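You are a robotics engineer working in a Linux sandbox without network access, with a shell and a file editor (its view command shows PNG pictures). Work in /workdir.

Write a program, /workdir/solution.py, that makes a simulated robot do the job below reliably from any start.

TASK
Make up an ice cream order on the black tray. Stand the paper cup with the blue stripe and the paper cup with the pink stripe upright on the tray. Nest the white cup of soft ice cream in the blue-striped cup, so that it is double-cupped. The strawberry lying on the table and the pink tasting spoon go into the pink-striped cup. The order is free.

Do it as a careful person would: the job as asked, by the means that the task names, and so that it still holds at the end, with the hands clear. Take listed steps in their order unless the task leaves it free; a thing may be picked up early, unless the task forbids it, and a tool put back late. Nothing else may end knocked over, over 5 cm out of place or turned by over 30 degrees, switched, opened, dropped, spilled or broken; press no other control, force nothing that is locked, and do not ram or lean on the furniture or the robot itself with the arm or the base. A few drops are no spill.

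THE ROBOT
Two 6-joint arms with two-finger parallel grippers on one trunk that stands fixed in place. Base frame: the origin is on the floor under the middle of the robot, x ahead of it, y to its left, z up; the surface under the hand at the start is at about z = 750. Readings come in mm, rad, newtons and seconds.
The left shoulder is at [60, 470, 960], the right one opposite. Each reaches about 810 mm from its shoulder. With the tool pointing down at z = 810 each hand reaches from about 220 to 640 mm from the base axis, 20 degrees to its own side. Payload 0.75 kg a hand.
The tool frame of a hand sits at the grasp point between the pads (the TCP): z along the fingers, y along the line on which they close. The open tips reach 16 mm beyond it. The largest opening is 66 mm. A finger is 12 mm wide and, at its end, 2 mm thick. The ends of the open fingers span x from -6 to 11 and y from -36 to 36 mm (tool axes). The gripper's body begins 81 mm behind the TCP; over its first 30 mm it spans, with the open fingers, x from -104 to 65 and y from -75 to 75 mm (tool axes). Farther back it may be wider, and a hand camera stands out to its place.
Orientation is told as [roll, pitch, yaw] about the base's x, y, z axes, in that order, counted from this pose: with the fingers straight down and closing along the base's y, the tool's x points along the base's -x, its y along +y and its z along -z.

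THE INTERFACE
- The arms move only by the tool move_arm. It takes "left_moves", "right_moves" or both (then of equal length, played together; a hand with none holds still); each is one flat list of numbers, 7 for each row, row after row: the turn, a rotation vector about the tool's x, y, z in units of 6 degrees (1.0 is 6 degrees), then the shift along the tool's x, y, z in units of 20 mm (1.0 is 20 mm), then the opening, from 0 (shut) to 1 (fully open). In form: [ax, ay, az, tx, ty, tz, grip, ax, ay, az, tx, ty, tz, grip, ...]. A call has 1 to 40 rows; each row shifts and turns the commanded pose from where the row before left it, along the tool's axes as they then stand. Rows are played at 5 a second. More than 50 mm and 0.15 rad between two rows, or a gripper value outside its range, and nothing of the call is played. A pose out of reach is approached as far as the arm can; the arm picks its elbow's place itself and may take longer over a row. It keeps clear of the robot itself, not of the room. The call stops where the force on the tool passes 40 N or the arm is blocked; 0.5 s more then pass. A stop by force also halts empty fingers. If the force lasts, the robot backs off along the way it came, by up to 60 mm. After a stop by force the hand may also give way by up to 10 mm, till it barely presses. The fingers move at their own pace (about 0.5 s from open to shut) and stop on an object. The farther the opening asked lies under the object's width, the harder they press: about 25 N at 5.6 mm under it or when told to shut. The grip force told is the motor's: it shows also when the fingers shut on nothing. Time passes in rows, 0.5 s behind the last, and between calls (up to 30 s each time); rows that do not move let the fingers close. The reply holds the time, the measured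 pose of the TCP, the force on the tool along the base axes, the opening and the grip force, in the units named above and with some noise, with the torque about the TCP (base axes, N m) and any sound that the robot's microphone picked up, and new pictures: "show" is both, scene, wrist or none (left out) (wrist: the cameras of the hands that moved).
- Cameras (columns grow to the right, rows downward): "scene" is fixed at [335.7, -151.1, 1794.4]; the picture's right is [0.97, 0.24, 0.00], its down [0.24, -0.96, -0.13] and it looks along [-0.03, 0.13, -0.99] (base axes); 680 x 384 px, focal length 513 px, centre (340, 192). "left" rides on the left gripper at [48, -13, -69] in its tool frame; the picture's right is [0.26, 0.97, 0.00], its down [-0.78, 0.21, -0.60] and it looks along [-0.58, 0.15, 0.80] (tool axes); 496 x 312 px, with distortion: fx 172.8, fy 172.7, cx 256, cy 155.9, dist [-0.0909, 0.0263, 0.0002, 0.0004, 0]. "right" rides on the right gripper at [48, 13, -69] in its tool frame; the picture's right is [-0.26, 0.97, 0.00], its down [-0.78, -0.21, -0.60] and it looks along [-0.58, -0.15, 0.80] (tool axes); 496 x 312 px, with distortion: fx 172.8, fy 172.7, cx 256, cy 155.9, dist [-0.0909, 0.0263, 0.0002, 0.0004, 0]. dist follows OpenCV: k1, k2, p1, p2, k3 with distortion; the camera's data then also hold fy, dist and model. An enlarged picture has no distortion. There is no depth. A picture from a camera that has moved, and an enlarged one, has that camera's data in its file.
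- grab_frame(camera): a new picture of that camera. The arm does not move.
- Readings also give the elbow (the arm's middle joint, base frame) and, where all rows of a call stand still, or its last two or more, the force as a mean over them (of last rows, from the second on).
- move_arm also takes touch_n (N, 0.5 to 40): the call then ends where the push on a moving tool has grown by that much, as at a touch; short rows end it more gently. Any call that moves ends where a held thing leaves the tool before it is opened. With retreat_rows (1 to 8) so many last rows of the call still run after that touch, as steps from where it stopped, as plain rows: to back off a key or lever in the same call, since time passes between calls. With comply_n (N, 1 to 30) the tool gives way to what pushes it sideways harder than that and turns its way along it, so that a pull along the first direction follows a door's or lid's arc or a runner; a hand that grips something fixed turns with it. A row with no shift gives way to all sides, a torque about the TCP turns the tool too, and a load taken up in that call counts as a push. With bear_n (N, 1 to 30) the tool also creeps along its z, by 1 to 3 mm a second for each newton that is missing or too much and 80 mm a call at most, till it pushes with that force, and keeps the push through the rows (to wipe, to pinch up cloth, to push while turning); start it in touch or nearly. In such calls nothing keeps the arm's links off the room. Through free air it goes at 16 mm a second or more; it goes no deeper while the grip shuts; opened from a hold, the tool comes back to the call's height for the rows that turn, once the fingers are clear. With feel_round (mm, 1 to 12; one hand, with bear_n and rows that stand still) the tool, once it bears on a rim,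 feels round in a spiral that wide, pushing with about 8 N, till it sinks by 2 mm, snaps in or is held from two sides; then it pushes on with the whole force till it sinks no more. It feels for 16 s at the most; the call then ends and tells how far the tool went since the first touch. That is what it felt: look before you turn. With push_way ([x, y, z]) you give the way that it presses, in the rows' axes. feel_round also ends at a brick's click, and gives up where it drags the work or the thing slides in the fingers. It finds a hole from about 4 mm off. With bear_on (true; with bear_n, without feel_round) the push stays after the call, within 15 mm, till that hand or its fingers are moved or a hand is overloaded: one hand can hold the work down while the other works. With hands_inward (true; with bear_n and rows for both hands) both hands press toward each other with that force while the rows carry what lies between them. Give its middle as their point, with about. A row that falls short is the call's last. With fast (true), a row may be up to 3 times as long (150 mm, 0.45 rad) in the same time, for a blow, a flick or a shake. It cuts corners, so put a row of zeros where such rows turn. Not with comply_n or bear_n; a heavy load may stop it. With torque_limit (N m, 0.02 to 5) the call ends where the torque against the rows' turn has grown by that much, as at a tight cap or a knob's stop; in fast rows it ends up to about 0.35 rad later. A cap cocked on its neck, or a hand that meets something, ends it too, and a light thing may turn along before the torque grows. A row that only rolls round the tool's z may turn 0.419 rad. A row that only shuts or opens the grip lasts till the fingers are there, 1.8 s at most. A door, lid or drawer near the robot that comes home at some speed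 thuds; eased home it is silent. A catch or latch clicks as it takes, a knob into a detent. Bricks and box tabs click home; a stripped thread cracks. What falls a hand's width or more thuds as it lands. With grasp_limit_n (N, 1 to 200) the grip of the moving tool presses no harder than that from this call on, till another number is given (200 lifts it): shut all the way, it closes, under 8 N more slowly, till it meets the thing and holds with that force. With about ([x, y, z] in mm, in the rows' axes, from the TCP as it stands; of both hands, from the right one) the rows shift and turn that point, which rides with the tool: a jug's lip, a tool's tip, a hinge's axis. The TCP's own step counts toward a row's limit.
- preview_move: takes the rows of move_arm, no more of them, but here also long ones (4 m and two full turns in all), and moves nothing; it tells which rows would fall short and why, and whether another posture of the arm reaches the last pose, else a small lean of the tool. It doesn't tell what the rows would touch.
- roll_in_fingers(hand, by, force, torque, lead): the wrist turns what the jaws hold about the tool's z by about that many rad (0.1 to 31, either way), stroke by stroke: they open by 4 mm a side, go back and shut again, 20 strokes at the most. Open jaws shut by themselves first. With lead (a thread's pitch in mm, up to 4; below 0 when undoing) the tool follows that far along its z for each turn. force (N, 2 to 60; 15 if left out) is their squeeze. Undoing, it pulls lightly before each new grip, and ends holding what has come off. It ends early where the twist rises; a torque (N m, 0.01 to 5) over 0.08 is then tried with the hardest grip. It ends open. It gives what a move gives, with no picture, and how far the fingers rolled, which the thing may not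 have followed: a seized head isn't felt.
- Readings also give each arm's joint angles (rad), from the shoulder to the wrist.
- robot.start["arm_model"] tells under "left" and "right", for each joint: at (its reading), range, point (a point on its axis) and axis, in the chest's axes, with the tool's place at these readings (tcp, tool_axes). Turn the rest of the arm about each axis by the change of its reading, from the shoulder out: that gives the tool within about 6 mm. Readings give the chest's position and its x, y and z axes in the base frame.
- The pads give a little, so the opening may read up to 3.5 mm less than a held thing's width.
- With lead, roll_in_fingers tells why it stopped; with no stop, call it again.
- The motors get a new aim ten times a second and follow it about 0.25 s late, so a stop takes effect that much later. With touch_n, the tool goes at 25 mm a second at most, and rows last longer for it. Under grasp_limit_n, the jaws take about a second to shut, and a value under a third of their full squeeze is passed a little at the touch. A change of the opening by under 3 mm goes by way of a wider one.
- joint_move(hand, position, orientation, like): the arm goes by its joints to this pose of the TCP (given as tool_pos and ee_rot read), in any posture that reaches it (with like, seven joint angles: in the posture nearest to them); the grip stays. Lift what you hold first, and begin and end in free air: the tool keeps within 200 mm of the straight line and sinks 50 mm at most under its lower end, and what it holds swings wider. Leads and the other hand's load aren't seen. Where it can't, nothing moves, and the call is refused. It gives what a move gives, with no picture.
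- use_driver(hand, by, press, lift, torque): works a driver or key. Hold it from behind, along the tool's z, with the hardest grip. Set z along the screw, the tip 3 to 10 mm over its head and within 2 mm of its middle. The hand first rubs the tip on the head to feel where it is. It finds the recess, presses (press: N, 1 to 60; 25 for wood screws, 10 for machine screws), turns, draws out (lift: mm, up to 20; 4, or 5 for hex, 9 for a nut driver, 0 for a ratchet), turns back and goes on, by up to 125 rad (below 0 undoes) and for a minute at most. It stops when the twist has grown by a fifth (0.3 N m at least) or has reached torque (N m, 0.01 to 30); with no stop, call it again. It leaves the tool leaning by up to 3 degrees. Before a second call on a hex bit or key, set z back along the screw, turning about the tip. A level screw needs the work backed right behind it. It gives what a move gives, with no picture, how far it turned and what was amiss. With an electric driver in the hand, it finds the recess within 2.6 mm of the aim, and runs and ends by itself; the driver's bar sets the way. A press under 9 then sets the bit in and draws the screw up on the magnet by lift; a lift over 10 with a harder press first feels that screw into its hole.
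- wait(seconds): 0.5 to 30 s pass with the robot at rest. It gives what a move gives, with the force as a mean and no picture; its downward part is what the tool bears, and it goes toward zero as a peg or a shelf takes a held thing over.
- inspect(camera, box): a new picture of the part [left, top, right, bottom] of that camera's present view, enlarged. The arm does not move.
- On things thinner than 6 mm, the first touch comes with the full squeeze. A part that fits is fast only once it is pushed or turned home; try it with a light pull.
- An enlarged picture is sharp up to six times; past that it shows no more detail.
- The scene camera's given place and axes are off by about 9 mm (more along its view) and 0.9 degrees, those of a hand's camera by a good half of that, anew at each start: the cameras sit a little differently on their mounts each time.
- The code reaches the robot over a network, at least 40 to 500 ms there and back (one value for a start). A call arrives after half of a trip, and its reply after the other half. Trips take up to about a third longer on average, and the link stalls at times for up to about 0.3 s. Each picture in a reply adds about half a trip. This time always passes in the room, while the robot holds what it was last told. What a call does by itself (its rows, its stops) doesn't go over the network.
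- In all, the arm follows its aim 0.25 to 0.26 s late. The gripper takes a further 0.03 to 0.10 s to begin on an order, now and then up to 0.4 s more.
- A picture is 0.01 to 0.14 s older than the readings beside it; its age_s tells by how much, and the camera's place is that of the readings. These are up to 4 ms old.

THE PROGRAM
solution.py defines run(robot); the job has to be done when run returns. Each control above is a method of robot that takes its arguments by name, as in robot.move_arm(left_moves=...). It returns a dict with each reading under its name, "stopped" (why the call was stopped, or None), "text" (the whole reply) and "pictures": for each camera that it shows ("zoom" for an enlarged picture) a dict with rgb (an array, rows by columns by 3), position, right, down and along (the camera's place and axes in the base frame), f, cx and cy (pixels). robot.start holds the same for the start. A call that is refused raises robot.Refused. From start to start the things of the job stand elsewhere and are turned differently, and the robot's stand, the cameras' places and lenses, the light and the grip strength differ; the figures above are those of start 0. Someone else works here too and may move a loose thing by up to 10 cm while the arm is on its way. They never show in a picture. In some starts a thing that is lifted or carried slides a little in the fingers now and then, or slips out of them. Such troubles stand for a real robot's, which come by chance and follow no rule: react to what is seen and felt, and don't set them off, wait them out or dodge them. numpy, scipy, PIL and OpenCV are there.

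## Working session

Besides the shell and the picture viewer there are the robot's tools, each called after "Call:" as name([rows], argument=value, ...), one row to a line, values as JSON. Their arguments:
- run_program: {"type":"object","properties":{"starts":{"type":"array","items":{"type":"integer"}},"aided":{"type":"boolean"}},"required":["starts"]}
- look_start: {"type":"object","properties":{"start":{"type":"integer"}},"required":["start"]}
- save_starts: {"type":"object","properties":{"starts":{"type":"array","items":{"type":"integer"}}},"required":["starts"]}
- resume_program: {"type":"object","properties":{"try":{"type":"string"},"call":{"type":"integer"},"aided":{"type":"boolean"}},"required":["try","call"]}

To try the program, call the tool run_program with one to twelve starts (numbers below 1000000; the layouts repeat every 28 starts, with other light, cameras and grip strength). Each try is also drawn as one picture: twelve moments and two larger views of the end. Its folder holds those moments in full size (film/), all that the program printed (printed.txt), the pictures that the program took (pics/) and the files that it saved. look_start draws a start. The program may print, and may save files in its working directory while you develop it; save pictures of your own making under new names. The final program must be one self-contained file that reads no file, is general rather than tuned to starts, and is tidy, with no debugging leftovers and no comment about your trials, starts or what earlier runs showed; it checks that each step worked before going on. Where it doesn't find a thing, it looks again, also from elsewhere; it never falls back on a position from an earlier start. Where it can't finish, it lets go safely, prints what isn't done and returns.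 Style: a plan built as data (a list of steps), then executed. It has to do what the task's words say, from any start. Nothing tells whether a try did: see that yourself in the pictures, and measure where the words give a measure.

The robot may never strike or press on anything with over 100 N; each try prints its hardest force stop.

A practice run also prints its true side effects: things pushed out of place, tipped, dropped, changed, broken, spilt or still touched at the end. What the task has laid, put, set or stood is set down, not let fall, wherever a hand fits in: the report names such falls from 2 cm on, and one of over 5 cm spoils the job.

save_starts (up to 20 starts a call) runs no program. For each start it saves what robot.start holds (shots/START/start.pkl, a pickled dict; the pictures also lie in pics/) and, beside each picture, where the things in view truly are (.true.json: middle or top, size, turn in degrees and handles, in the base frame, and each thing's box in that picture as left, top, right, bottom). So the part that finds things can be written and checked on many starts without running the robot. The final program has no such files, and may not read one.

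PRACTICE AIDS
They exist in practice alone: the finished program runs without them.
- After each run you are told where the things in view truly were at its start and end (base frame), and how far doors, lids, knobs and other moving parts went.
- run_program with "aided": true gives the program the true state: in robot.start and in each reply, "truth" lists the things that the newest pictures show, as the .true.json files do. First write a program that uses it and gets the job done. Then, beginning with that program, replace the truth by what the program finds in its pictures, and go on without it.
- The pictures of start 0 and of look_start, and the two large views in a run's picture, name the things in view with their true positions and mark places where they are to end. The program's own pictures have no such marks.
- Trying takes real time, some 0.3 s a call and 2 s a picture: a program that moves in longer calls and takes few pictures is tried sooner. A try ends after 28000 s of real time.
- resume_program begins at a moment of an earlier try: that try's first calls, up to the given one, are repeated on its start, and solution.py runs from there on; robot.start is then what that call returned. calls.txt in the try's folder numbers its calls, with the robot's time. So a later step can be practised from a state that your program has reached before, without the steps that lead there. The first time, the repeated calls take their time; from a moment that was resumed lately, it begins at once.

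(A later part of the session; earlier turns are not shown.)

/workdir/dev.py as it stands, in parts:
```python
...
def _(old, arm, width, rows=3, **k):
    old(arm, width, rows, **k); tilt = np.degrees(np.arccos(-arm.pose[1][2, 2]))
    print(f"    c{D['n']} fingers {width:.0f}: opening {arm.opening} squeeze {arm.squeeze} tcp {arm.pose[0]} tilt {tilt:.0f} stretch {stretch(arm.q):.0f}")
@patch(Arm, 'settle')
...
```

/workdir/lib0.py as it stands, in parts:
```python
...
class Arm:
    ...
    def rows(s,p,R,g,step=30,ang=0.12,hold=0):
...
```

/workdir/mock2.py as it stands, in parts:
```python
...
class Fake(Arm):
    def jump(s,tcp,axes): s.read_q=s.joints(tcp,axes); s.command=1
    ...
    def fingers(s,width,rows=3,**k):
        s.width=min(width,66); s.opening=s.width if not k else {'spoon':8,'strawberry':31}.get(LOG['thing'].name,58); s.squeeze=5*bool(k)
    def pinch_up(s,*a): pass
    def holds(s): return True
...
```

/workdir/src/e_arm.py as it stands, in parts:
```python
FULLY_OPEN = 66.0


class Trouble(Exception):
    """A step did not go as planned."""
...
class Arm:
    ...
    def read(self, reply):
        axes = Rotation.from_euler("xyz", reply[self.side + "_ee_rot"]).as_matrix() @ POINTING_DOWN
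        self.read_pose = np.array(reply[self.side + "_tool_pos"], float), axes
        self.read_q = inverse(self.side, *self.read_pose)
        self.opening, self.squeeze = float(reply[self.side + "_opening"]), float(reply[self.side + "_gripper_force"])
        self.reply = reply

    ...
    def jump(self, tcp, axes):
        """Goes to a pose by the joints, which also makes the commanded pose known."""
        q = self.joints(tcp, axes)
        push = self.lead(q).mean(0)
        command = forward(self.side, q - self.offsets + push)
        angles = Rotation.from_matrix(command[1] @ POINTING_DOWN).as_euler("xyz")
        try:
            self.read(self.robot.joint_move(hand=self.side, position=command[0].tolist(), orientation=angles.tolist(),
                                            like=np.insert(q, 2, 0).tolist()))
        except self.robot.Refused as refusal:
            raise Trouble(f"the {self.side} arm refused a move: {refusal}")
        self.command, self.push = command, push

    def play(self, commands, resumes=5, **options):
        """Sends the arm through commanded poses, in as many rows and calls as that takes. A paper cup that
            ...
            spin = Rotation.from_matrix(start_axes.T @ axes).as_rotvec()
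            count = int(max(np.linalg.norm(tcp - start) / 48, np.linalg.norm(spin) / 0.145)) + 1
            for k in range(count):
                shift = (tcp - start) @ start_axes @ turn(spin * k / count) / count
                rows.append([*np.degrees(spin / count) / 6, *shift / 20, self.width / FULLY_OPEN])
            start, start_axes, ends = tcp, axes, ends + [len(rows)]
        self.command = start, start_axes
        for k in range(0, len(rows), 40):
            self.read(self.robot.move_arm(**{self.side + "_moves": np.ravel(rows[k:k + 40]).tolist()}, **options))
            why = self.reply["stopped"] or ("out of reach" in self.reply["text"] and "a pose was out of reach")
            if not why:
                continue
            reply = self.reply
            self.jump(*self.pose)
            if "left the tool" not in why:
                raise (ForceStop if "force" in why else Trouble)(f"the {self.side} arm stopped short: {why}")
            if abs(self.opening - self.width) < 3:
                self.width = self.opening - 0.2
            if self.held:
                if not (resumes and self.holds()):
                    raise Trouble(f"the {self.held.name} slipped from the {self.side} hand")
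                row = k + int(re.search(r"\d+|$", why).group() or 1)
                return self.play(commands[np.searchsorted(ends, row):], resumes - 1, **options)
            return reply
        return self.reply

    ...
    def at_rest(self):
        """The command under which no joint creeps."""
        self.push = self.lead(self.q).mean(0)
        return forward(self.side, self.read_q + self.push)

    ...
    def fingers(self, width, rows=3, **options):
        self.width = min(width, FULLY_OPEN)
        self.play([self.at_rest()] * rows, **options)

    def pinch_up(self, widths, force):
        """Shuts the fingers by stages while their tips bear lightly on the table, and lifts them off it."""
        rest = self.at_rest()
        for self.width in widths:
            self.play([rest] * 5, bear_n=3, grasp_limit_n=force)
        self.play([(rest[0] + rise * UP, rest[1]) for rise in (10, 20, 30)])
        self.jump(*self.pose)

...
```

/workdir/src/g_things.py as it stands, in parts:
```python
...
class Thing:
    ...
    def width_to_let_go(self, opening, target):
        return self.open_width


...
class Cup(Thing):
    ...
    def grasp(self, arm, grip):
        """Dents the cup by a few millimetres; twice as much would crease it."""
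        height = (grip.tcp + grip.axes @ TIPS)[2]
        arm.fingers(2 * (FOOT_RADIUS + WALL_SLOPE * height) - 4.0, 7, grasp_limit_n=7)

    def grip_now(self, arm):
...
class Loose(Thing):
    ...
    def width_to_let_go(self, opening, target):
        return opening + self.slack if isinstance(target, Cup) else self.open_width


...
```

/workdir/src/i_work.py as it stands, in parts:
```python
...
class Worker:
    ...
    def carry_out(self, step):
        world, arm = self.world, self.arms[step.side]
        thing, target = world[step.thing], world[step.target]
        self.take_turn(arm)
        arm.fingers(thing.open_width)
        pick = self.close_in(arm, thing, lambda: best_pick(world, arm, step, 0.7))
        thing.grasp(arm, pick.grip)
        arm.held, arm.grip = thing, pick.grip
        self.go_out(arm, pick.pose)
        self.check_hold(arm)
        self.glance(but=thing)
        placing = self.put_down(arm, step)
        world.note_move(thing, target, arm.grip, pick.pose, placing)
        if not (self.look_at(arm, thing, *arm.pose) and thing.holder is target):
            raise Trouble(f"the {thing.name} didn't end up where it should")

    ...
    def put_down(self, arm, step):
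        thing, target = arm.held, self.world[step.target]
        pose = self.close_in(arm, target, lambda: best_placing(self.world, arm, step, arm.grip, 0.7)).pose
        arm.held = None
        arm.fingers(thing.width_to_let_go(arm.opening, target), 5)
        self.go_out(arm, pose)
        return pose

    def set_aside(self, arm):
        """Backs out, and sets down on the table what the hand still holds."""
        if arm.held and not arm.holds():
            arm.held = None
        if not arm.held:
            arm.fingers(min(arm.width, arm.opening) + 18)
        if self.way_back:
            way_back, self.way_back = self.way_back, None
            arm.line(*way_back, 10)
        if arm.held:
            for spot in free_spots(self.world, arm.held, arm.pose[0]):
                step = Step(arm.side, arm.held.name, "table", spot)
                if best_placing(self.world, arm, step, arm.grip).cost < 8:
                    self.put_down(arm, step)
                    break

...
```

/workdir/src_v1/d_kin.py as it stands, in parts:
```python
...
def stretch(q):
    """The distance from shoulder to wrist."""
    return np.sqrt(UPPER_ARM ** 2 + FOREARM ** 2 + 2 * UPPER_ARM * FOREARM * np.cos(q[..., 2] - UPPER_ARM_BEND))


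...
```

```bash
cd /workdir && python3 - <<'E'
def sub(p,a,b):
    s=open(p).read(); assert s.count(a)==1,(p,a,s.count(a)); open(p,'w').write(s.replace(a,b))
p='src/e_arm.py'
sub(p,'''        try:
            self.read(self.robot.joint_move(hand=self.side, position=command[0].tolist(), orientation=angles.tolist(),
                                            like=np.insert(q, 2, 0).tolist()))
        except self.robot.Refused as refusal:
            raise Trouble(f"the {self.side} arm refused a move: {refusal}")
        self.command, self.push = command, push
''','''        for _ in range(3):
            try:
                self.read(self.robot.joint_move(hand=self.side, position=command[0].tolist(), orientation=angles.tolist(),
                                                like=np.insert(q, 2, 0).tolist()))
            except self.robot.Refused as refusal:
                raise Trouble(f"the {self.side} arm refused a move: {refusal}")
            self.command, self.push = self.read_pose if self.reply["stopped"] else command, push
            if "left the tool" not in (self.reply["stopped"] or ""):
                break
''')
sub(p,'''np.ravel(rows[k:k + 40]).tolist()}''','''np.ravel(rows[k:k + 40]).round(6).tolist()}''')
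sub(p,'''            reply = self.reply
            self.jump(*self.pose)
''','''            reply, halted_at = self.reply, self.opening
            self.jump(*self.pose)
''')
sub(p,'''            if abs(self.opening - self.width) < 3:
                self.width = self.opening - 0.2
''','''            if abs(halted_at - self.width) < LEAST_CHANGE:
                self.width = halted_at - 0.2
''')
sub(p,'''FULLY_OPEN = 66.0
''','''FULLY_OPEN, LEAST_CHANGE = 66.0, 3.0
''')
sub(p,'''        self.width = min(width, FULLY_OPEN)
        self.play([self.at_rest()] * rows, **options)
''','''        """Sets the jaws while the arm stands still, and tells whether that went undisturbed."""
        self.play([self.at_rest()])
        self.width = width
        return not self.play([self.command] * rows, **options)["stopped"]

    def open_to(self, width):
        """The jaws ignore an order too near their present opening, so they may have to shut a little first."""
        width = min(width, FULLY_OPEN)
        for _ in range(4):
            if abs(self.opening - width) < 1 and abs(self.width - width) < 1 and self.squeeze < 1.5:
                return
            if width + LEAST_CHANGE > FULLY_OPEN and abs(self.opening - width) < LEAST_CHANGE + 0.6:
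                self.fingers(self.opening - 4, grasp_limit_n=200)
            self.fingers(width, 5)
        raise Trouble(f"the {self.side} hand doesn't open")
''')
sub(p,"for rise in (10, 20, 30)]","for rise in (10, 20, 30, 40)]")
p='src/g_things.py'
sub(p,'''        height = (grip.tcp + grip.axes @ TIPS)[2]
        arm.fingers(2 * (FOOT_RADIUS + WALL_SLOPE * height) - 4.0, 7, grasp_limit_n=7)
''','''        width = 2 * (FOOT_RADIUS + WALL_SLOPE * (grip.tcp + grip.axes @ TIPS)[2]) - 4.0
        if not arm.fingers(width, 8, grasp_limit_n=7):
            arm.open_to(FULLY_OPEN)
            arm.fingers(width, 8, grasp_limit_n=7)
''')
p='src/i_work.py'
sub(p,"arm.fingers(thing.open_width)","arm.open_to(thing.open_width)")
sub(p,"arm.fingers(thing.width_to_let_go(arm.opening, target), 5)","arm.open_to(thing.width_to_let_go(arm.opening, target))")
sub(p,"arm.fingers(min(arm.width, arm.opening) + 18)","arm.open_to(arm.opening + 10)")
p='dev.py'
sub(p,"    old(arm, width, rows, **k); tilt","    r = old(arm, width, rows, **k); tilt")
sub(p,'''stretch {stretch(arm.q):.0f}")''','''stretch {stretch(arm.q):.0f}"); return r''')
sub('mock2.py',"    def pinch_up(s,*a): pass","    def open_to(s,w): s.fingers(w)\n    def pinch_up(s,*a): pass")
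sub('mock2.py',"s.squeeze=5*bool(k)","s.squeeze=5*bool(k); return True")
E
grep -n "fingers(" src/*.py | cut -c1-150; ./mk.sh dev; python3 mock2.py 7 | cut -c1-200
```

```text
src/e_arm.py:170:    def fingers(self, width, rows=3, **options):
src/e_arm.py:183:                self.fingers(self.opening - 4, grasp_limit_n=200)
src/e_arm.py:184:            self.fingers(width, 5)
src/g_things.py:58:        arm.fingers(self.shut_width, 6, grasp_limit_n=self.force)
src/g_things.py:126:        if not arm.fingers(width, 8, grasp_limit_n=7):
src/g_things.py:128:            arm.fingers(width, 8, grasp_limit_n=7)
1741 lines
7 l pink  0.9s 73 21 [32, 32, 22] 526 pin d165 s64 m56 a0 v1.00 | pin d165 s64 m50 a0 v1.00
7 l spoon 1.0s 107 59 [38, 191, 120, 80] 530 spo d166 s48 m35 a0 v1.00 | pin d255 s16 m77 a0 v0.96 | spo d205 s8 m60 a0 v0.98
7 l straw 1.4s 98 52 [32, 138, 134, 86] 564 str d165 s48 m40 a0 v1.00 | pin d205 s8 m60 a0 v1.00 | str d165 s8 m32 a0 v1.00
7 r pink  0.8s 132 33 [33, 33, 26] 562 pin d205 s64 m84 a0 v1.00 | pin d205 s64 m84 a0 v1.00
7 r blue  1.7s 108 53 [31, 68, 26] 538 blu d165 s32 m79 a18 v1.00 | blu d205 s56 m72 a0 v1.00
7 r white 0.9s 102 42 [32, 70, 106, 82] 507 whi d205 s40 m93 a28 v1.00 | blu d205 s64 m132 a0 v1.00 | whi d205 s40 m89 a28 v1.00
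```

Call:
run_program(starts=[142,143,144,146,147,148,149,150,151,152,153,154], aided=true)

```text
start 142: the program ran to its end; ended at 750 s after 258 calls; force stops 0; side effects: served cup tipped; served cup was dropped, not set down; picture: runs/020_start142/film.png
truly, at the start (base frame, mm): blue striped paper cup middle [277.0, 23.0, 786.0], turned 98.0 degrees; serving tray middle [544.0, 45.0, 758.0], turned 93.0 degrees; small white ice cream cup middle [373.0, -123.0, 804.0], turned 119.0 degrees; pink striped paper cup middle [477.0, 257.0, 786.0], turned -18.0 degrees; strawberry middle [676.0, 197.0, 765.0], turned 136.0 degrees; tasting spoon middle [278.0, 189.0, 752.0], turned 80.0 degrees; marker pen middle [500.0, -170.0, 759.0], turned -85.0 degrees
truly, at the end (base frame, mm): blue striped paper cup middle [475.0, 42.0, 790.0], turned 138.0 degrees; serving tray middle [544.0, 45.0, 758.0], turned 93.0 degrees; small white ice cream cup middle [354.0, -457.0, 781.0], turned 24.0 degrees; pink striped paper cup middle [608.0, 51.0, 790.0], turned 40.0 degrees; strawberry middle [613.0, 55.0, 777.0], turned 155.0 degrees; tasting spoon middle [616.0, 29.0, 810.0], turned 122.0 degrees; sundae bowl middle [289.0, -521.0, 773.0], turned -90.0 degrees; sundae bowl middle [290.0, -655.0, 773.0], turned -90.0 degrees; kitchen scale tare button middle [464.0, -595.0, 769.0], slid to -0.0 (shut 0.0, open 2.0); paper cup middle [505.0, 690.0, 786.0], turned -40.0 degrees; kitchen scale middle [550.0, -540.0, 759.0], turned -90.0 degrees; dial middle [480.0, -720.0, 798.0], turned to 0.0 degrees (shut 0.0, open 355.0); kitchen timer middle [480.0, -720.0, 767.0], turned -90.0 degrees; measuring jug middle [320.0, -860.0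, 822.0], turned -70.0 degrees; data lead plug middle [606.0, -402.0, 753.0], turned -140.0 degrees; tasting spoon middle [621.0, 553.0, 752.0], turned -89.0 degrees
truly, parts that move: kitchen scale tare button slides from 0 (shut) to 2 (open) mm: -0 at the start, -0 to -0 on the way, -0 at the end; dial turns from 0 (shut) to 355 (open) degrees: 0 at the start, 0 to 0 on the way, 0 at the end
[ 0.7 -0.1  0.3]
  [81 c234] left look at tcp [293.2 145.6 898.2] corr [-0.   0.   0.7]
      cup: found [0.79] [478.8  29.9 754. ] in tray blue moved 2.7 err [  3.8 -12.1]
  [82 c236] left look at tcp [398.8  92.6 897.9] corr [ 0.2  0.1 -0.1]
      cup: found [0.74] [610.7  38.7 754. ] in tray pink moved 1.4 err [  2.7 -12.3]
  [83 c239] right look at tcp [ 267.6 -299.9  959.5] corr [-0.7 -0.  -1.6]
  [84 c242] left look at tcp [466.7 258.3 967.6] corr [-0.6 -1.8 -2.3]
      white cup: NOT FOUND [0.2] true [354.0, -457.0, 781.0] tilt 82 z [735.0, 828.0]
      spoon: NOT FOUND ([], 0) true [616.0, 29.0, 810.0] tilt 78 z [755.0, 864.0]
      strawberry: NOT FOUND ([], 0) true [613.0, 55.0, 777.0] tilt 39 z [749.0, 805.0]
  [85 c245] right look at tcp [ 470.9 -258.6  970.8] corr [-0.5  0.1  0.3]
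      white cup: NOT FOUND [] true [354.0, -457.0, 781.0] tilt 82 z [735.0, 828.0]
      spoon: NOT FOUND ([], 0) true [616.0, 29.0, 810.0] tilt 78 z [755.0, 864.0]
      strawberry: NOT FOUND ([], 0) true [613.0, 55.0, 777.0] tilt 39 z [749.0, 805.0]
  [86 c248] left look at tcp [301.5 128.3 971.8] corr [ 0.8 -0.5  1.5]
      white cup: found [0.36, 0.16] [848.  623.5 750. ] in table  err [ 494.  1080.5] true [354.0, -457.0, 781.0] tilt 82 z [735.0, 828.0]
      spoon: NOT FOUND ([], 0) true [616.0, 29.0, 810.0] tilt 78 z [755.0, 864.0]
      strawberry: NOT FOUND ([], 0) true [613.0, 55.0, 777.0] tilt 39 z [749.0, 805.0]
  [87 c251] right look at tcp [ 301.1 -128.1  972.1] corr [ 0.9 -0.2  0.8]
      spoon: NOT FOUND ([], 0) true [616.0, 29.0, 810.0] tilt 78 z [755.0, 864.0]
      strawberry: NOT FOUND ([], 0) true [613.0, 55.0, 777.0] tilt 39 z [749.0, 805.0]
  [88 c254] left look at tcp [326.9 402.  966.6] corr [-2.1  0.6 -2.6]
      spoon: NOT FOUND ([], 0) true [616.0, 29.0, 810.0] tilt 78 z [755.0, 864.0]
      strawberry: NOT FOUND ([], 0) true [613.0, 55.0, 777.0] tilt 39 z [749.0, 805.0]
  [89 c257] right look at tcp [ 327.9 -400.6  966.2] corr [ 0.3 -1.  -1.6]
      spoon: NOT FOUND ([], 0) true [616.0, 29.0, 810.0] tilt 78 z [755.0, 864.0]
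      strawberry: NOT FOUND ([], 0) true [613.0, 55.0, 777.0] tilt 39 z [749.0, 805.0]
   missing ['spoon', 'strawberry'] left ['spoon', 'strawberry', 'white cup'] others [] shift [array([ 6.7, -8.2,  0.6]), array([  4.5, -18.9,  -0.4])]
Not done: the spoon is not in its place (pink cup).
Not done: the strawberry is not in its place (pink cup).
Not done: the white cup is not in its place (blue cup).
wall 1327 calls 258

start 143: the program ran to its end; ended at 594 s after 239 calls; force stops 0; side effects: paper cup tipped; serving tray was pushed out of place; marker was pushed out of place; picture: runs/020_start143/film.png
truly, at the start (base frame, mm): blue striped paper cup middle [269.0, -112.0, 786.0], turned 49.0 degrees; serving tray middle [440.0, -80.0, 758.0], turned 0.0 degrees; small white ice cream cup middle [236.0, -359.0, 804.0], turned 33.0 degrees; pink striped paper cup middle [341.0, 196.0, 786.0], turned 147.0 degrees; strawberry middle [579.0, -6.0, 765.0], turned -35.0 degrees; tasting spoon middle [272.0, 35.0, 752.0], turned 117.0 degrees; marker pen middle [450.0, -320.0, 759.0], turned -85.0 degrees; data lead plug middle [528.0, -365.0, 753.0], turned -165.0 degrees
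truly, at the end (base frame, mm): blue striped paper cup middle [438.0, -262.0, 790.0], turned 27.0 degrees; serving tray middle [460.0, -203.0, 758.0], turned 0.0 degrees; small white ice cream cup middle [438.0, -262.0, 834.0], turned -14.0 degrees; pink striped paper cup middle [446.0, -129.0, 783.0], turned 0.0 degrees; strawberry middle [443.0, -130.0, 769.0], turned 81.0 degrees; tasting spoon middle [452.0, -162.0, 764.0], turned 77.0 degrees; paper cup middle [455.0, 540.0, 786.0], turned -40.0 degrees; sundae bowl middle [240.0, -670.0, 773.0], turned -90.0 degrees; paper cup middle [460.0, 640.0, 786.0], turned -90.0 degrees; marker pen middle [454.0, -396.0, 759.0], turned -88.0 degrees; green striped paper cup middle [565.0, 540.0, 786.0], turned 160.0 degrees; kitchen scale tare button middle [414.0, -745.0, 769.0], slid to -0.0 (shut 0.0, open 2.0); data lead plug middle [556.0, -552.0, 753.0], turned -140.0 degrees; kitchen scale middle [500.0, -690.0, 759.0], turned -90.0 degrees; data lead plug middle [528.0, -365.0, 753.0], turned -165.0 degrees; paper cup middle [570.0, 640.0, 786.0], turned 110.0 degrees
truly, parts that move: kitchen scale tare button slides from 0 (shut) to 2 (open) mm: -0 at the start, -0 to -0 on the way, -0 at the end
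 c211] left look at tcp [470.1 260.3 970.1] corr [-0.1  1.2 -0.3]
      spoon: NOT FOUND [] true [452.0, -162.0, 764.0] tilt 48 z [748.0, 780.0]
      strawberry: NOT FOUND [] true [443.0, -130.0, 769.0] tilt 128 z [740.0, 797.0]
      cup: NOT FOUND [] true [455.0, 540.0, 786.0] tilt 0 z [750.0, 821.0]
  [71 c213] left look at tcp [413.8 394.4 913.3] corr [1.3 0.  0.1]
      cup: found [0.9] [452.5 549.4 750. ] in table None moved 2.2 err [-2.5  9.4]
      cup: found [0.69] [561.9 548.5 750. ] in table None moved 0.2 err [-3.1  8.5]
  [72 c215] left look at tcp [453.6 435.2 913.6] corr [ 0.6 -0.2  0.3]
      cup: found [0.77] [562.6 548.3 750. ] in table None moved 0.7 err [-2.4  8.3]
  [73 c218] right look at tcp [ 468.7 -260.3  968.2] corr [-0.6  0.3 -2.5]
      spoon: NOT FOUND [1.95, 2.42] true [452.0, -162.0, 764.0] tilt 48 z [748.0, 780.0]
      strawberry: found [0.82] [ 435.8 -133.9  769. ] in tray  err [-7.2 -3.9] yaw err 128 true [443.0, -130.0, 769.0] tilt 128 z [740.0, 797.0]
  [74 c221] left look at tcp [300.4 130.1 969.7] corr [-0.7  0.2 -1.1]
      spoon: NOT FOUND [1.69] true [452.0, -162.0, 764.0] tilt 48 z [748.0, 780.0]
  [75 c223] left look at tcp [371.6 437.5 896.3] corr [ 0.2  0.3 -0.2]
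      cup: found [0.55] [563.  548.7 750. ] in table None moved 0.6 err [-2.   8.7]
  [76 c225] left look at tcp [377.6 505.3 875. ] corr [ 0.3 -0.1  0.5]
      cup: found [0.85] [452.9 548.9 750. ] in table None moved 0.6 err [-2.1  8.9]
  [77 c228] right look at tcp [ 300.  -129.7  969.2] corr [-0.   0.2 -0.1]
      spoon: found [0.62, 3.81] [ 470.5 -144.   757. ] in tray  err [18.5 18. ] yaw err 100 true [452.0, -162.0, 764.0] tilt 48 z [748.0, 780.0]
  [78 c231] left look at tcp [329.5 400.6 969.2] corr [-0.4 -0.1 -1. ]
  [79 c233] left look at tcp [395.8 446.5 931.9] corr [0.  0.1 0.2]
      cup: found [0.57] [561.4 549.4 750. ] in table None moved 1.8 err [-3.6  9.4]
  [80 c235] left look at tcp [378.8 498.6 875.6] corr [ 0.5 -0.2 -0.2]
      cup: found [0.86] [453.3 549.9 750. ] in table None moved 1.1 err [-1.7  9.9]
  [81 c238] right look at tcp [ 329.4 -400.   970.2] corr [-0.6 -0.2 -0.1]
   missing ['pink cup'] left ['spoon', 'strawberry', 'pink cup'] others [array([561.4, 549.4]), array([453.3, 549.9])] shift [array([-3.8,  6. ,  1.2]), array([-5.2, 10.8,  0.8])]
Not done: the spoon is not in its place (pink cup).
Not done: the strawberry is not in its place (pink cup).
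Not done: the pink cup is not in its place (tray).
wall 999 calls 239

start 144: the program ran to its end; ended at 402 s after 203 calls; force stops 0; side effects: none; picture: runs/020_start144/film.png
truly, at the start (base frame, mm): blue striped paper cup middle [224.0, -154.0, 786.0], turned -30.0 degrees; serving tray middle [440.0, -80.0, 758.0], turned 0.0 degrees; small white ice cream cup middle [237.0, -297.0, 804.0], turned 56.0 degrees; pink striped paper cup middle [399.0, 130.0, 786.0], turned -103.0 degrees; strawberry middle [611.0, 49.0, 765.0], turned 138.0 degrees; tasting spoon middle [245.0, -27.0, 752.0], turned -73.0 degrees; marker pen middle [450.0, -320.0, 759.0], turned -85.0 degrees
truly, at the end (base frame, mm): blue striped paper cup middle [446.0, -144.0, 790.0], turned -95.0 degrees; serving tray middle [440.0, -80.0, 758.0], turned 0.0 degrees; small white ice cream cup middle [446.0, -144.0, 836.0], turned 7.0 degrees; pink striped paper cup middle [441.0, -12.0, 790.0], turned -72.0 degrees; strawberry middle [452.0, -14.0, 793.0], turned 111.0 degrees; tasting spoon middle [429.0, -20.0, 803.0], turned 63.0 degrees; paper cup middle [455.0, 540.0, 786.0], turned -40.0 degrees; paper cup middle [460.0, 640.0, 786.0], turned -90.0 degrees; sundae bowl middle [240.0, -670.0, 773.0], turned -90.0 degrees; marker pen middle [450.0, -320.0, 759.0], turned -85.0 degrees; green striped paper cup middle [565.0, 540.0, 786.0], turned 160.0 degrees; kitchen scale tare button middle [414.0, -745.0, 769.0], slid to -0.0 (shut 0.0, open 2.0); data lead plug middle [528.0, -365.0, 753.0], turned -165.0 degrees; data lead plug middle [556.0, -552.0, 753.0], turned -140.0 degrees; paper cup middle [570.0, 640.0, 786.0], turned 110.0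 degrees; kitchen scale middle [500.0, -690.0, 759.0], turned -90.0 degrees
truly, parts that move: kitchen scale tare button slides from 0 (shut) to 2 (open) mm: -0 at the start, -0 to -0 on the way, -0 at the end
[-2.9 -4.4 -0.7] tilt 0 vs 0
  [52 c174] scene, offset -15.541926231668317
  [53 c176] right look at tcp [ 341.3 -235.   879. ] NOT LEVELLED | held white cup model-true [-2.4 -5.2 -0.5] tilt 1 op 62.6 sq 9.9
      blue cup: found [0.79] [ 443.1 -148.3  754. ] in tray  moved 3.2 err [-0.9 -3.3]
  [54 c178] right look at tcp [ 439.7 -158.2  897.5] corr [-1.1 -0.5 -1.1] | held white cup model-true [-2.4 -5.4 -0.1] tilt 0 op 62.6 sq 9.7
      in place blue cup: True (array([-1.5, -1.5, -0.8]), 0.47) [-0.9 -3.3]
  [55 c179] holds white cup: True refit [0. 0. 0.] turn 0 op 62.6 sq 9.7 tcp [ 439.7 -158.2  897.5] model-true [-2.4 -5.4 -0.1] tilt 0 vs 1
    c185 fingers 66: opening 65.6 squeeze 0.1 tcp [ 443.6 -157.5  841.9] tilt 55 stretch 417
  [56 c188] right look at tcp [ 450.1 -214.5  943.4] corr [-0.7 -0.5  0.4]
      white cup: found [0.96] [ 443.6 -149.5  780. ] in blue cup  moved 2.0 err [-2.4 -5.5] true [446.0, -144.0, 836.0] tilt 0 z [782.0, 890.0]
SURVEY (call 188)
  [57 c190] scene, offset -15.541926231668317
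      tray: found 0.93 [439. -86. 754.] in None  err [-1. -6.] yaw err 1
      white cup: found [0.76, 0.18, 0.17] [ 436.3 -148.3  754. ] in tray  err [-9.7 -4.3]
      spoon: NOT FOUND [] true [429.0, -20.0, 803.0] tilt 61 z [753.0, 852.0]
      strawberry: NOT FOUND [] true [452.0, -14.0, 793.0] tilt 35 z [768.0, 819.0]
  [58 c192] left look at tcp [271.6 299.2 963.1] corr [-0.9  0.4 -0. ]
  [59 c195] right look at tcp [ 269.6 -298.4  960.1] corr [ 0.1  1.  -0.9]
  [60 c197] right look at tcp [ 288.5 -185.5  909.9] corr [-1.2  1.1  0.6]
      cup: found [0.76] [439.9 -16.5 754. ] in tray pink moved 1.7 err [-1.1 -4.5]
  [61 c199] right look at tcp [ 290.1 -179.4  900.9] corr [-0.3 -0.6  0.2]
      white cup: found [0.99] [ 442.5 -149.3  780. ] in blue cup  moved 26.7 err [-3.5 -5.3] true [446.0, -144.0, 836.0] tilt 0 z [782.0, 890.0]
  [62 c201] right look at tcp [ 361.3 -109.5 1021.6] corr [-0.8  0.7  0.8]
      pink cup: found [0.91] [438.5 -18.7 754. ] in tray  moved 2.6 err [-2.5 -6.7]
  [63 c202] right look at tcp [ 361.5 -109.6 1021.8] corr [ 0.2 -0.2  0.2]
      spoon: found ([], 184) [438.5 -18.7 754. ] in pink cup  true [429.0, -20.0, 803.0] tilt 61 z [753.0, 852.0]
      strawberry: found ([], 636) [438.5 -18.7 754. ] in pink cup  true [452.0, -14.0, 793.0] tilt 35 z [768.0, 819.0]
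   missing [] left [] others [array([562.2, 532.5]), array([452.5, 532. ])] shift [array([-4.1, -9.9,  1.8]), array([-3.4, -3.8,  1.5])]
wall 716 calls 203

start 146: the program ran to its end; ended at 329 s after 158 calls; force stops 0; side effects: none; picture: runs/020_start146/film.png
truly, at the start (base frame, mm): blue striped paper cup middle [299.0, 8.0, 786.0], turned -23.0 degrees; serving tray middle [490.0, 70.0, 758.0], turned 0.0 degrees; small white ice cream cup middle [368.0, -241.0, 804.0], turned -91.0 degrees; pink striped paper cup middle [411.0, 369.0, 786.0], turned -97.0 degrees; strawberry middle [609.0, 142.0, 765.0], turned -28.0 degrees; tasting spoon middle [275.0, 138.0, 752.0], turned -69.0 degrees; marker pen middle [500.0, -170.0, 759.0], turned -85.0 degrees; data lead plug middle [578.0, -215.0, 753.0], turned -165.0 degrees
truly, at the end (base frame, mm): blue striped paper cup middle [485.0, 2.0, 790.0], turned -80.0 degrees; serving tray middle [490.0, 70.0, 758.0], turned 0.0 degrees; small white ice cream cup middle [485.0, 2.0, 833.0], turned -151.0 degrees; pink striped paper cup middle [490.0, 131.0, 790.0], turned -59.0 degrees; strawberry middle [492.0, 125.0, 779.0], turned -44.0 degrees; tasting spoon middle [476.0, 151.0, 810.0], turned -81.0 degrees; sundae bowl middle [290.0, -520.0, 773.0], turned -90.0 degrees; sundae bowl middle [290.0, -655.0, 773.0], turned -90.0 degrees; kitchen scale tare button middle [464.0, -595.0, 769.0], slid to -0.0 (shut 0.0, open 2.0); dial middle [480.0, -720.0, 798.0], turned to 0.0 degrees (shut 0.0, open 355.0); kitchen scale middle [550.0, -540.0, 759.0], turned -90.0 degrees; kitchen timer middle [480.0, -720.0, 767.0], turned -90.0 degrees; measuring jug middle [320.0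, -860.0, 822.0], turned -70.0 degrees; data lead plug middle [606.0, -402.0, 753.0], turned -140.0 degrees; tasting spoon middle [621.0, 553.0, 752.0], turned -89.0 degrees
truly, parts that move: kitchen scale tare button slides from 0 (shut) to 2 (open) mm: -0 at the start, -0 to -0 on the way, -0 at the end; dial turns from 0 (shut) to 355 (open) degrees: 0 at the start, 0 to 0 on the way, 0 at the end
olds white cup: True refit [0. 0. 0.] turn 0 op 62.4 sq 10.1 tcp [ 378.9 -253.5  841.5] model-true [ 6.1 -5.7 -0.1] tilt 0 vs 0
  [40 c132] scene, offset 1.368877488951977
  [41 c134] right look at tcp [391.3 -20.6 854.2] NOT LEVELLED | held white cup model-true [ 5.2 -5.7  0.6] tilt 1 op 62.4 sq 9.6
      blue cup: found [0.79] [490.9  -0.7 754. ] in tray  moved 0.2 err [ 4.9 -5.7]
  [42 c136] right look at tcp [488.3  -9.7 897.9] corr [-0.4  0.3 -0.3] | held white cup model-true [ 4.8 -4.9  0.4] tilt 0 op 62.4 sq 9.7
      in place blue cup: True (array([0.5, 1.2, 1.3]), 0.83) [ 4.9 -5.7]
  [43 c137] holds white cup: True refit [0. 0. 0.] turn 0 op 62.4 sq 9.7 tcp [488.3  -9.7 897.9] model-true [ 4.8 -4.9  0.4] tilt 0 vs 0
    c140 fingers 66: opening 66.4 squeeze 0.1 tcp [489.5  -9.7 842.1] tilt 55 stretch 497
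  [44 c143] right look at tcp [ 454.3 -137.8  926. ] corr [-0.  -0.3 -0.8]
      white cup: found [1.01] [490.2  -2.5 780. ] in blue cup  moved 2.4 err [ 5.2 -4.5] true [485.0, 2.0, 833.0] tilt 0 z [779.0, 887.0]
SURVEY (call 143)
  [45 c145] scene, offset 1.368877488951977
      tray: found 0.92 [495.8  60.6 754. ] in None  err [ 5.8 -9.4] yaw err 180
      white cup: found [0.83] [490.7  -7.4 754. ] in tray  err [ 5.7 -9.4]
      spoon: NOT FOUND [] true [476.0, 151.0, 810.0] tilt 79 z [755.0, 865.0]
      strawberry: NOT FOUND [] true [492.0, 125.0, 779.0] tilt 68 z [752.0, 806.0]
  [46 c147] left look at tcp [268.4 298.8 959.7] corr [-0.9 -0.5 -0.5]
  [47 c149] left look at tcp [312.7 232.1 889.8] corr [-0.6 -1.   0.6]
      cup: found [0.79] [496.9 123.1 754. ] in tray pink moved 2.2 err [ 6.9 -7.9]
  [48 c151] left look at tcp [454.1 150.2 940.9] corr [-1.2 -1.1 -0.5]
      pink cup: found [0.9] [495.5 122.9 754. ] in tray  moved 1.3 err [ 5.5 -8.1]
  [49 c152] left look at tcp [453.2 149.1 941. ] corr [-1.  -1.1  0.1]
      spoon: found ([], 138) [495.5 122.9 754. ] in pink cup  true [476.0, 151.0, 810.0] tilt 79 z [755.0, 865.0]
      strawberry: found ([], 417) [495.5 122.9 754. ] in pink cup  true [492.0, 125.0, 779.0] tilt 68 z [752.0, 806.0]
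  [50 c155] right look at tcp [ 269.4 -299.4  962. ] corr [-1.3  0.7 -0.7]
  [51 c157] right look at tcp [ 345.9 -171.2  899.1] corr [-0.2 -0.3 -0.1]
      white cup: found [0.98] [490.3  -1.8 780. ] in blue cup  moved 26.6 err [ 5.3 -3.8] true [485.0, 2.0, 833.0] tilt 0 z [779.0, 887.0]
   missing [] left [] others [] shift [array([ 1.6, -3. ,  1.5]), array([ 5.3, -3.7,  1.4])]
wall 587 calls 158

start 147: the program ran to its end; ended at 751 s after 324 calls; force stops 0; side effects: none; picture: runs/020_start147/film.png
truly, at the start (base frame, mm): blue striped paper cup middle [273.0, -148.0, 786.0], turned -89.0 degrees; serving tray middle [626.0, -100.0, 758.0], turned -90.0 degrees; small white ice cream cup middle [384.0, -116.0, 804.0], turned -75.0 degrees; pink striped paper cup middle [495.0, 199.0, 786.0], turned -133.0 degrees; strawberry middle [663.0, 150.0, 765.0], turned 78.0 degrees; tasting spoon middle [351.0, 2.0, 752.0], turned -84.0 degrees; marker pen middle [550.0, -320.0, 759.0], turned -85.0 degrees; tasting spoon middle [671.0, 403.0, 752.0], turned -89.0 degrees
truly, at the end (base frame, mm): blue striped paper cup middle [559.0, -125.0, 790.0], turned -141.0 degrees; serving tray middle [626.0, -100.0, 758.0], turned -90.0 degrees; small white ice cream cup middle [559.0, -125.0, 836.0], turned -142.0 degrees; pink striped paper cup middle [693.0, -121.0, 790.0], turned -136.0 degrees; strawberry middle [690.0, -122.0, 770.0], turned -48.0 degrees; tasting spoon middle [683.0, -113.0, 804.0], turned 11.0 degrees; sundae bowl middle [340.0, -670.0, 773.0], turned -90.0 degrees; paper cup middle [555.0, 540.0, 786.0], turned -40.0 degrees; paper cup middle [560.0, 640.0, 786.0], turned -90.0 degrees; sundae bowl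 middle [340.0, -805.0, 773.0], turned -90.0 degrees; kitchen scale tare button middle [514.0, -745.0, 769.0], slid to -0.0 (shut 0.0, open 2.0); marker pen middle [550.0, -320.0, 759.0], turned -85.0 degrees
truly, parts that move: kitchen scale tare button slides from 0 (shut) to 2 (open) mm: -0 at the start, -0 to -0 on the way, -0 at the end
.3  931.2] corr [-0.1  0.1  0.4]
      white cup: found [0.97] [ 561.4 -120.3  780. ] in blue cup  moved 2.6 err [2.4 4.7] true [559.0, -125.0, 836.0] tilt 1 z [781.0, 891.0]
SURVEY (call 294)
  [78 c296] scene, offset 7.162254013565303
      tray: found 0.74 [628.  -98.4 754. ] in None  err [2.  1.6] yaw err -180
      white cup: found [0.78, 0.16] [ 562.8 -123.1  754. ] in tray  err [3.8 1.9]
      spoon: NOT FOUND [] true [683.0, -113.0, 804.0] tilt 115 z [754.0, 855.0]
      strawberry: NOT FOUND [] true [690.0, -122.0, 770.0] tilt 106 z [741.0, 798.0]
  [79 c298] left look at tcp [268.5 293.8 957.4] corr [-1.1 -1.6 -1.6]
  [80 c301] right look at tcp [ 268.8 -302.4  959.7] corr [-0.2 -0.4 -1.9]
  [81 c303] right look at tcp [ 516.4 -234.2  895.4] corr [-0.5  0.   0.6]
      cup: found [0.71] [ 696.2 -116.6  754. ] in tray pink moved 1.3 err [3.2 4.4]
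  [82 c305] right look at tcp [ 472.1 -187.8  910.7] corr [-0.8  0.  -0.3]
      white cup: found [0.94] [ 561.4 -120.5  780. ] in blue cup  moved 26.2 err [2.4 4.5] true [559.0, -125.0, 836.0] tilt 1 z [781.0, 891.0]
  [83 c308] left look at tcp [469.1 256.7 969.2] corr [-0.9 -0.2 -0.7]
      spoon: NOT FOUND ([], 0) true [683.0, -113.0, 804.0] tilt 115 z [754.0, 855.0]
      strawberry: NOT FOUND ([], 0) true [690.0, -122.0, 770.0] tilt 106 z [741.0, 798.0]
  [84 c311] right look at tcp [ 470.1 -258.4  968.9] corr [ 0.3  0.5 -0.6]
      spoon: found ([], 173) [ 696.2 -116.6  754. ] in pink cup  true [683.0, -113.0, 804.0] tilt 115 z [754.0, 855.0]
      strawberry: NOT FOUND ([], 0) true [690.0, -122.0, 770.0] tilt 106 z [741.0, 798.0]
  [85 c314] left look at tcp [301.4 123.8 973. ] corr [ 0.5 -2.1  2. ]
      strawberry: NOT FOUND ([], 0) true [690.0, -122.0, 770.0] tilt 106 z [741.0, 798.0]
  [86 c317] right look at tcp [ 297.  -131.5  968.6] corr [-1.7  0.2 -1.6]
      strawberry: NOT FOUND ([], 0) true [690.0, -122.0, 770.0] tilt 106 z [741.0, 798.0]
  [87 c320] left look at tcp [327.6 396.7 966.1] corr [ 0.1 -0.9 -0. ]
      strawberry: NOT FOUND ([], 0) true [690.0, -122.0, 770.0] tilt 106 z [741.0, 798.0]
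  [88 c323] right look at tcp [ 330.8 -397.5  970.7] corr [1.5 1.5 0.6]
      strawberry: NOT FOUND ([], 0) true [690.0, -122.0, 770.0] tilt 106 z [741.0, 798.0]
   missing ['strawberry'] left ['strawberry'] others [array([556.7, 543.6]), array([667.2, 543.6])] shift [array([1. , 2.4, 0.4]), array([-2.6, 11.5, -1.4])]
Not done: the strawberry is not in its place (pink cup).
wall 1210 calls 324

start 148: the program ran to its end; ended at 465 s after 194 calls; force stops 0; side effects: none; picture: runs/020_start148/film.png
truly, at the start (base frame, mm): blue striped paper cup middle [301.0, -52.0, 786.0], turned 112.0 degrees; serving tray middle [553.0, -74.0, 758.0], turned -1.0 degrees; small white ice cream cup middle [295.0, -249.0, 804.0], turned 103.0 degrees; pink striped paper cup middle [433.0, 252.0, 786.0], turned -170.0 degrees; strawberry middle [570.0, 162.0, 765.0], turned -96.0 degrees; tasting spoon middle [305.0, 83.0, 752.0], turned -39.0 degrees; marker pen middle [500.0, -320.0, 759.0], turned -85.0 degrees; data lead plug middle [578.0, -365.0, 753.0], turned -165.0 degrees
truly, at the end (base frame, mm): serving tray middle [553.0, -74.0, 758.0], turned -1.0 degrees; small white ice cream cup middle [551.0, -140.0, 833.0], turned 19.0 degrees; pink striped paper cup middle [532.0, -5.0, 790.0], turned 103.0 degrees; strawberry middle [534.0, -8.0, 773.0], turned 146.0 degrees; tasting spoon middle [514.0, -14.0, 808.0], turned 82.0 degrees; sundae bowl middle [290.0, -670.0, 773.0], turned -90.0 degrees; paper cup middle [505.0, 540.0, 786.0], turned -40.0 degrees; paper cup middle [510.0, 640.0, 786.0], turned -90.0 degrees; marker pen middle [500.0, -320.0, 759.0], turned -85.0 degrees; kitchen scale tare button middle [464.0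, -745.0, 769.0], slid to -0.0 (shut 0.0, open 2.0); sundae bowl middle [290.0, -805.0, 773.0], turned -90.0 degrees; green striped paper cup middle [615.0, 540.0, 786.0], turned 160.0 degrees; data lead plug middle [578.0, -365.0, 753.0], turned -165.0 degrees; kitchen scale middle [550.0, -690.0, 759.0], turned -90.0 degrees; data lead plug middle [606.0, -552.0, 753.0], turned -140.0 degrees; paper cup middle [620.0, 640.0, 786.0], turned 110.0 degrees
truly, parts that move: kitchen scale tare button slides from 0 (shut) to 2 (open) mm: -0 at the start, -0 to -0 on the way, -0 at the end
.7 sq 9.9 tcp [ 548.7 -155.6  898.4] model-true [ 2.2 -5.9  0.8] tilt 1 vs 1
    c168 fingers 59: opening 61.2 squeeze 14.1 tcp [ 548.4 -154.9  841. ] tilt 55 stretch 436
    c170 fingers 66: opening 65.9 squeeze 0.1 tcp [ 549.  -154.7  841.5] tilt 55 stretch 436
  [54 c173] right look at tcp [ 532.4 -201.8  937.7] corr [-0.7 -0.9  0.2]
      white cup: found [1.03] [ 552.4 -146.6  780. ] in blue cup  moved 1.8 err [ 1.4 -6.6] true [551.0, -140.0, 833.0] tilt 0 z [779.0, 887.0]
SURVEY (call 173)
  [55 c175] scene, offset -1.9643356729689359
      tray: found 0.94 [553.8 -82.2 754. ] in None  err [ 0.8 -8.2] yaw err -180
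      white cup: found [0.89, 0.18] [ 553.6 -148.8  754. ] in tray  err [ 2.6 -8.8]
      spoon: NOT FOUND [] true [514.0, -14.0, 808.0] tilt 102 z [754.0, 861.0]
      strawberry: NOT FOUND [] true [534.0, -8.0, 773.0] tilt 0 z [758.0, 787.0]
  [56 c177] left look at tcp [269.9 299.9 962.1] corr [ 0.   0.3 -0.4]
  [57 c180] right look at tcp [ 269.8 -298.2  961.4] corr [ 0.1  0.4 -1. ]
  [58 c182] right look at tcp [ 388.7 -178.8  897.4] corr [-0.7 -0.8 -0.8]
      cup: found [0.78] [535.2 -10.  754. ] in tray pink moved 2.6 err [ 3.2 -5. ]
  [59 c184] right look at tcp [ 412.9 -234.   861.6] corr [-0.7  0.  -0.3]
      white cup: found [1.08] [ 554.5 -145.5  780. ] in blue cup  moved 26.2 err [ 3.5 -5.5] true [551.0, -140.0, 833.0] tilt 0 z [779.0, 887.0]
  [60 c187] left look at tcp [467.9 262.  966.8] corr [-2.   1.  -1.7]
      spoon: NOT FOUND ([], 0) true [514.0, -14.0, 808.0] tilt 102 z [754.0, 861.0]
      strawberry: NOT FOUND ([], 0) true [534.0, -8.0, 773.0] tilt 0 z [758.0, 787.0]
  [61 c190] right look at tcp [ 469.4 -260.   969.4] corr [-0.6  0.1 -0.8]
      spoon: NOT FOUND ([], 0) true [514.0, -14.0, 808.0] tilt 102 z [754.0, 861.0]
      strawberry: NOT FOUND ([], 0) true [534.0, -8.0, 773.0] tilt 0 z [758.0, 787.0]
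  [62 c192] right look at tcp [ 453.3 -109.4 1019.8] corr [0.3 0.9 6.7]
      pink cup: found [0.9] [533.8  -9.8 754. ] in tray  moved 1.4 err [ 1.8 -4.8]
  [63 c193] right look at tcp [ 453.5 -109.2 1026.5] corr [0.1 0.2 6.6]
      spoon: found ([], 470) [533.8  -9.8 754. ] in pink cup  true [514.0, -14.0, 808.0] tilt 102 z [754.0, 861.0]
      strawberry: found ([], 274) [533.8  -9.8 754. ] in pink cup  true [534.0, -8.0, 773.0] tilt 0 z [758.0, 787.0]
   missing [] left [] others [array([616. , 531.6]), array([506.4, 531.6])] shift [array([ -6.4, -14.1,   1. ]), array([10. , -7.5,  1.3])]
wall 784 calls 194

start 149: the program ran to its end; ended at 710 s after 265 calls; force stops 0; side effects: paper cup is still touched; picture: runs/020_start149/film.png
truly, at the start (base frame, mm): blue striped paper cup middle [327.0, -87.0, 786.0], turned 104.0 degrees; serving tray middle [637.0, -80.0, 758.0], turned -113.0 degrees; small white ice cream cup middle [307.0, -251.0, 804.0], turned -14.0 degrees; pink striped paper cup middle [521.0, 209.0, 786.0], turned -131.0 degrees; strawberry middle [631.0, 189.0, 765.0], turned -119.0 degrees; tasting spoon middle [297.0, 43.0, 752.0], turned -65.0 degrees; marker pen middle [550.0, -320.0, 759.0], turned -85.0 degrees
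truly, at the end (base frame, mm): serving tray middle [637.0, -80.0, 758.0], turned -113.0 degrees; small white ice cream cup middle [575.0, -67.0, 833.0], turned -65.0 degrees; pink striped paper cup middle [298.0, 495.0, 1010.0], turned 112.0 degrees; strawberry middle [300.0, 491.0, 994.0], turned -172.0 degrees; tasting spoon middle [282.0, 514.0, 1026.0], turned -12.0 degrees; sundae bowl middle [340.0, -670.0, 773.0], turned -90.0 degrees; paper cup middle [555.0, 540.0, 786.0], turned -40.0 degrees; paper cup middle [560.0, 640.0, 786.0], turned -90.0 degrees; sundae bowl middle [340.0, -805.0, 773.0], turned -90.0 degrees; marker pen middle [550.0, -320.0, 759.0], turned -85.0 degrees; kitchen scale tare button middle [514.0, -745.0, 769.0], slid to -0.0 (shut 0.0, open 2.0)
truly, parts that move: kitchen scale tare button slides from 0 (shut) to 2 (open) mm: -0 at the start, -0 to -0 on the way, -0 at the end
e [298.0, 492.0, 992.0] tilt 39 z [969.0, 1015.0]
  [73 c241] left look at tcp [297.5 128.9 966.8] corr [-1.  -0.2 -1.3]
      spoon: NOT FOUND [] true [271.0, 133.0, 941.0] tilt 78 z [887.0, 995.0]
      strawberry: NOT FOUND [1.58] true [299.0, 125.0, 909.0] tilt 39 z [885.0, 932.0]
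  [74 c243] left look at tcp [475.2 436.5 901. ] corr [ 0.3  0.4 -0.2]
      cup: NOT FOUND [0.48, 0.46, 0.22] true [665.0, 540.0, 786.0] tilt 0 z [750.0, 821.0]
  [75 c245] left look at tcp [403.9 392.6 958. ] corr [-0.4 -0.  -0.4]
      cup: found [0.49] [671.9 544.4 750. ] in table None moved 2.3 err [6.9 4.4]
  [76 c247] left look at tcp [389.8 448.3 937.2] corr [ 0.3 -0.   0.2]
      cup: found [0.58, 0.43, 0.33] [566.2 642.4 750. ] in table None moved 99.1 err [6.2 2.4]
  [77 c250] right look at tcp [ 299.9 -130.1  969.1] corr [-0.3 -0.  -1.2]
      spoon: NOT FOUND [] true [282.0, 514.0, 1026.0] tilt 78 z [973.0, 1080.0]
      strawberry: NOT FOUND [] true [300.0, 492.0, 994.0] tilt 39 z [971.0, 1017.0]
  [78 c253] left look at tcp [328.8 400.4 970.9] corr [-0.1 -0.1 -0.7]
      spoon: NOT FOUND [] true [304.0, 407.0, 944.0] tilt 78 z [891.0, 998.0]
      strawberry: NOT FOUND [1.37] true [331.0, 396.0, 912.0] tilt 39 z [889.0, 935.0]
  [79 c255] left look at tcp [480.1 433.9 901.6] corr [-0.2  0.3 -0.2]
      cup: NOT FOUND [0.41, 0.26, 0.22] true [665.0, 540.0, 786.0] tilt 0 z [750.0, 821.0]
  [80 c257] left look at tcp [407.4 391.9 956.6] corr [ 0.1 -0.4 -0.3]
      cup: NOT FOUND [0.41, 0.35, 0.27] true [665.0, 540.0, 786.0] tilt 0 z [750.0, 821.0]
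  [81 c259] left look at tcp [390.6 381.2 972. ] corr [-0.8 -0.2 -0.3]
      cup: NOT FOUND [0.43, 0.35, 0.28] true [665.0, 540.0, 786.0] tilt 0 z [750.0, 821.0]
  [82 c261] left look at tcp [374.1 530.5 903.4] corr [-0.5  0.4 -0.2]
      cup: found [0.57] [567.4 642.6 750. ] in table None moved 1.1 err [7.4 2.6]
  [83 c264] right look at tcp [ 331.5 -401.4  970.9] corr [1.1 0.  0.8]
      spoon: NOT FOUND [] true [281.0, 514.0, 1025.0] tilt 78 z [972.0, 1079.0]
      strawberry: NOT FOUND [] true [300.0, 491.0, 993.0] tilt 39 z [970.0, 1016.0]
   missing ['pink cup', 'spoon', 'strawberry'] left ['spoon', 'strawberry', 'pink cup'] others [array([671.9, 544.4]), array([567.4, 642.6])] shift [array([ 6.4, -1.2,  1.2]), array([ 9.6,  7.7, -0.3])]
Not done: the spoon is not in its place (pink cup).
Not done: the strawberry is not in its place (pink cup).
Not done: the pink cup is not in its place (tray).
wall 1347 calls 265

start 150: the program ran to its end; ended at 712 s after 286 calls; force stops 0; side effects: none; picture: runs/020_start150/film.png
truly, at the start (base frame, mm): blue striped paper cup middle [275.0, -132.0, 786.0], turned -161.0 degrees; serving tray middle [547.0, -98.0, 758.0], turned -87.0 degrees; small white ice cream cup middle [361.0, -348.0, 804.0], turned -22.0 degrees; pink striped paper cup middle [409.0, 208.0, 786.0], turned 43.0 degrees; strawberry middle [532.0, 225.0, 765.0], turned -36.0 degrees; tasting spoon middle [308.0, 12.0, 752.0], turned -18.0 degrees; marker pen middle [500.0, -320.0, 759.0], turned -85.0 degrees; data lead plug middle [578.0, -365.0, 753.0], turned -165.0 degrees
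truly, at the end (base frame, mm): blue striped paper cup middle [609.0, -113.0, 790.0], turned 100.0 degrees; serving tray middle [547.0, -98.0, 758.0], turned -87.0 degrees; small white ice cream cup middle [609.0, -113.0, 834.0], turned -81.0 degrees; pink striped paper cup middle [492.0, -85.0, 790.0], turned 17.0 degrees; strawberry middle [494.0, -85.0, 773.0], turned -152.0 degrees; tasting spoon middle [506.0, -88.0, 804.0], turned 122.0 degrees; sundae bowl middle [290.0, -670.0, 773.0], turned -90.0 degrees; paper cup middle [505.0, 540.0, 786.0], turned -40.0 degrees; paper cup middle [510.0, 640.0, 786.0], turned -90.0 degrees; marker pen middle [500.0, -320.0, 759.0], turned -85.0 degrees; kitchen scale tare button middle [464.0, -745.0, 769.0], slid to -0.0 (shut 0.0, open 2.0); green striped paper cup middle [615.0, 540.0, 786.0], turned 160.0 degrees; sundae bowl middle [290.0, -805.0, 773.0], turned -90.0 degrees; kitchen scale middle [550.0, -690.0, 759.0], turned -90.0 degrees; data lead plug middle [578.0, -365.0, 753.0], turned -165.0 degrees; data lead plug middle [606.0, -552.0, 753.0], turned -140.0 degrees
truly, parts that move: kitchen scale tare button slides from 0 (shut) to 2 (open) mm: -0 at the start, -0 to -0 on the way, -0 at the end
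): the held thing left the tool; the commanded pose is now the measured one
  [75 c254] holds pink cup: True refit [0. 0. 0.] turn 0 op 56.9 sq 2.1 tcp [314.6 381.5 835.5] model-true [-5.1  3.4 -0.5] tilt 1 vs 1
  [76 c257] scene, offset -8.484607919847626
      tray: found 0.74 [ 551.6 -102.   754. ] in None  moved 9.2 err [ 4.6 -4. ] yaw err 178
      in place tray: False None [ 4.6 -4. ]
  [77 c261] scene, offset -8.484607919847626
      tray: found 0.7 [ 551.8 -102.   754. ] in None  moved 0.2 err [ 4.8 -4. ] yaw err 178
      in place tray: True None [ 4.8 -4. ]
  [78 c262] holds pink cup: True refit [0. 0. 0.] turn 0 op 56.9 sq 2.1 tcp [478.2 -78.  835. ] model-true [-4.1  1.2  0.9] tilt 0 vs 0
    c266 settle(1.5) [2.6 0.6 3.4] -> [ 0.3  1.6 -2.2]
    c268 fingers 66: opening 65.8 squeeze 0.0 tcp [480.5 -76.4 807.3] tilt 55 stretch 537
  [79 c271] left look at tcp [399.3 -38.5 885.9] corr [ 0.2  1.1 -0.1]
      pink cup: found [0.81] [488.4 -81.6 754. ] in tray  moved 3.3 err [-3.6  3.4]
SURVEY (call 271)
  [80 c273] scene, offset -8.484607919847626
      tray: found 0.74 [ 543.  -103.2  754. ] in None  err [-4.  -5.2] yaw err -179
      white cup: found [0.68] [ 606.5 -117.2  754. ] in tray  err [-2.5 -4.2]
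      spoon: NOT FOUND [4.5] true [506.0, -88.0, 804.0] tilt 113 z [754.0, 855.0]
      strawberry: NOT FOUND [] true [494.0, -85.0, 773.0] tilt 0 z [758.0, 787.0]
  [81 c275] left look at tcp [267.8 299.4 960.2] corr [-0.7 -0.4 -0.9]
  [82 c278] right look at tcp [ 269.7 -301.   960.9] corr [ 0.4 -0.8 -1.6]
  [83 c280] right look at tcp [ 306.8 -201.7  889.7] corr [0.4 0.  1. ]
      cup: found [0.8] [488.4 -86.6 754. ] in tray pink moved 1.9 err [-3.6 -1.6]
  [84 c282] right look at tcp [ 399.7 -167.8  887.9] corr [ 0.8 -0.5  0. ]
      white cup: found [0.91] [ 606.1 -115.   780. ] in blue cup  moved 26.1 err [-2.9 -2. ] true [609.0, -113.0, 834.0] tilt 0 z [780.0, 888.0]
  [85 c284] right look at tcp [ 449.8 -121.2  942.1] corr [ 0.7 -0.5  0.1]
      pink cup: found [0.92] [487.9 -86.2 754. ] in tray  moved 0.6 err [-4.1 -1.2]
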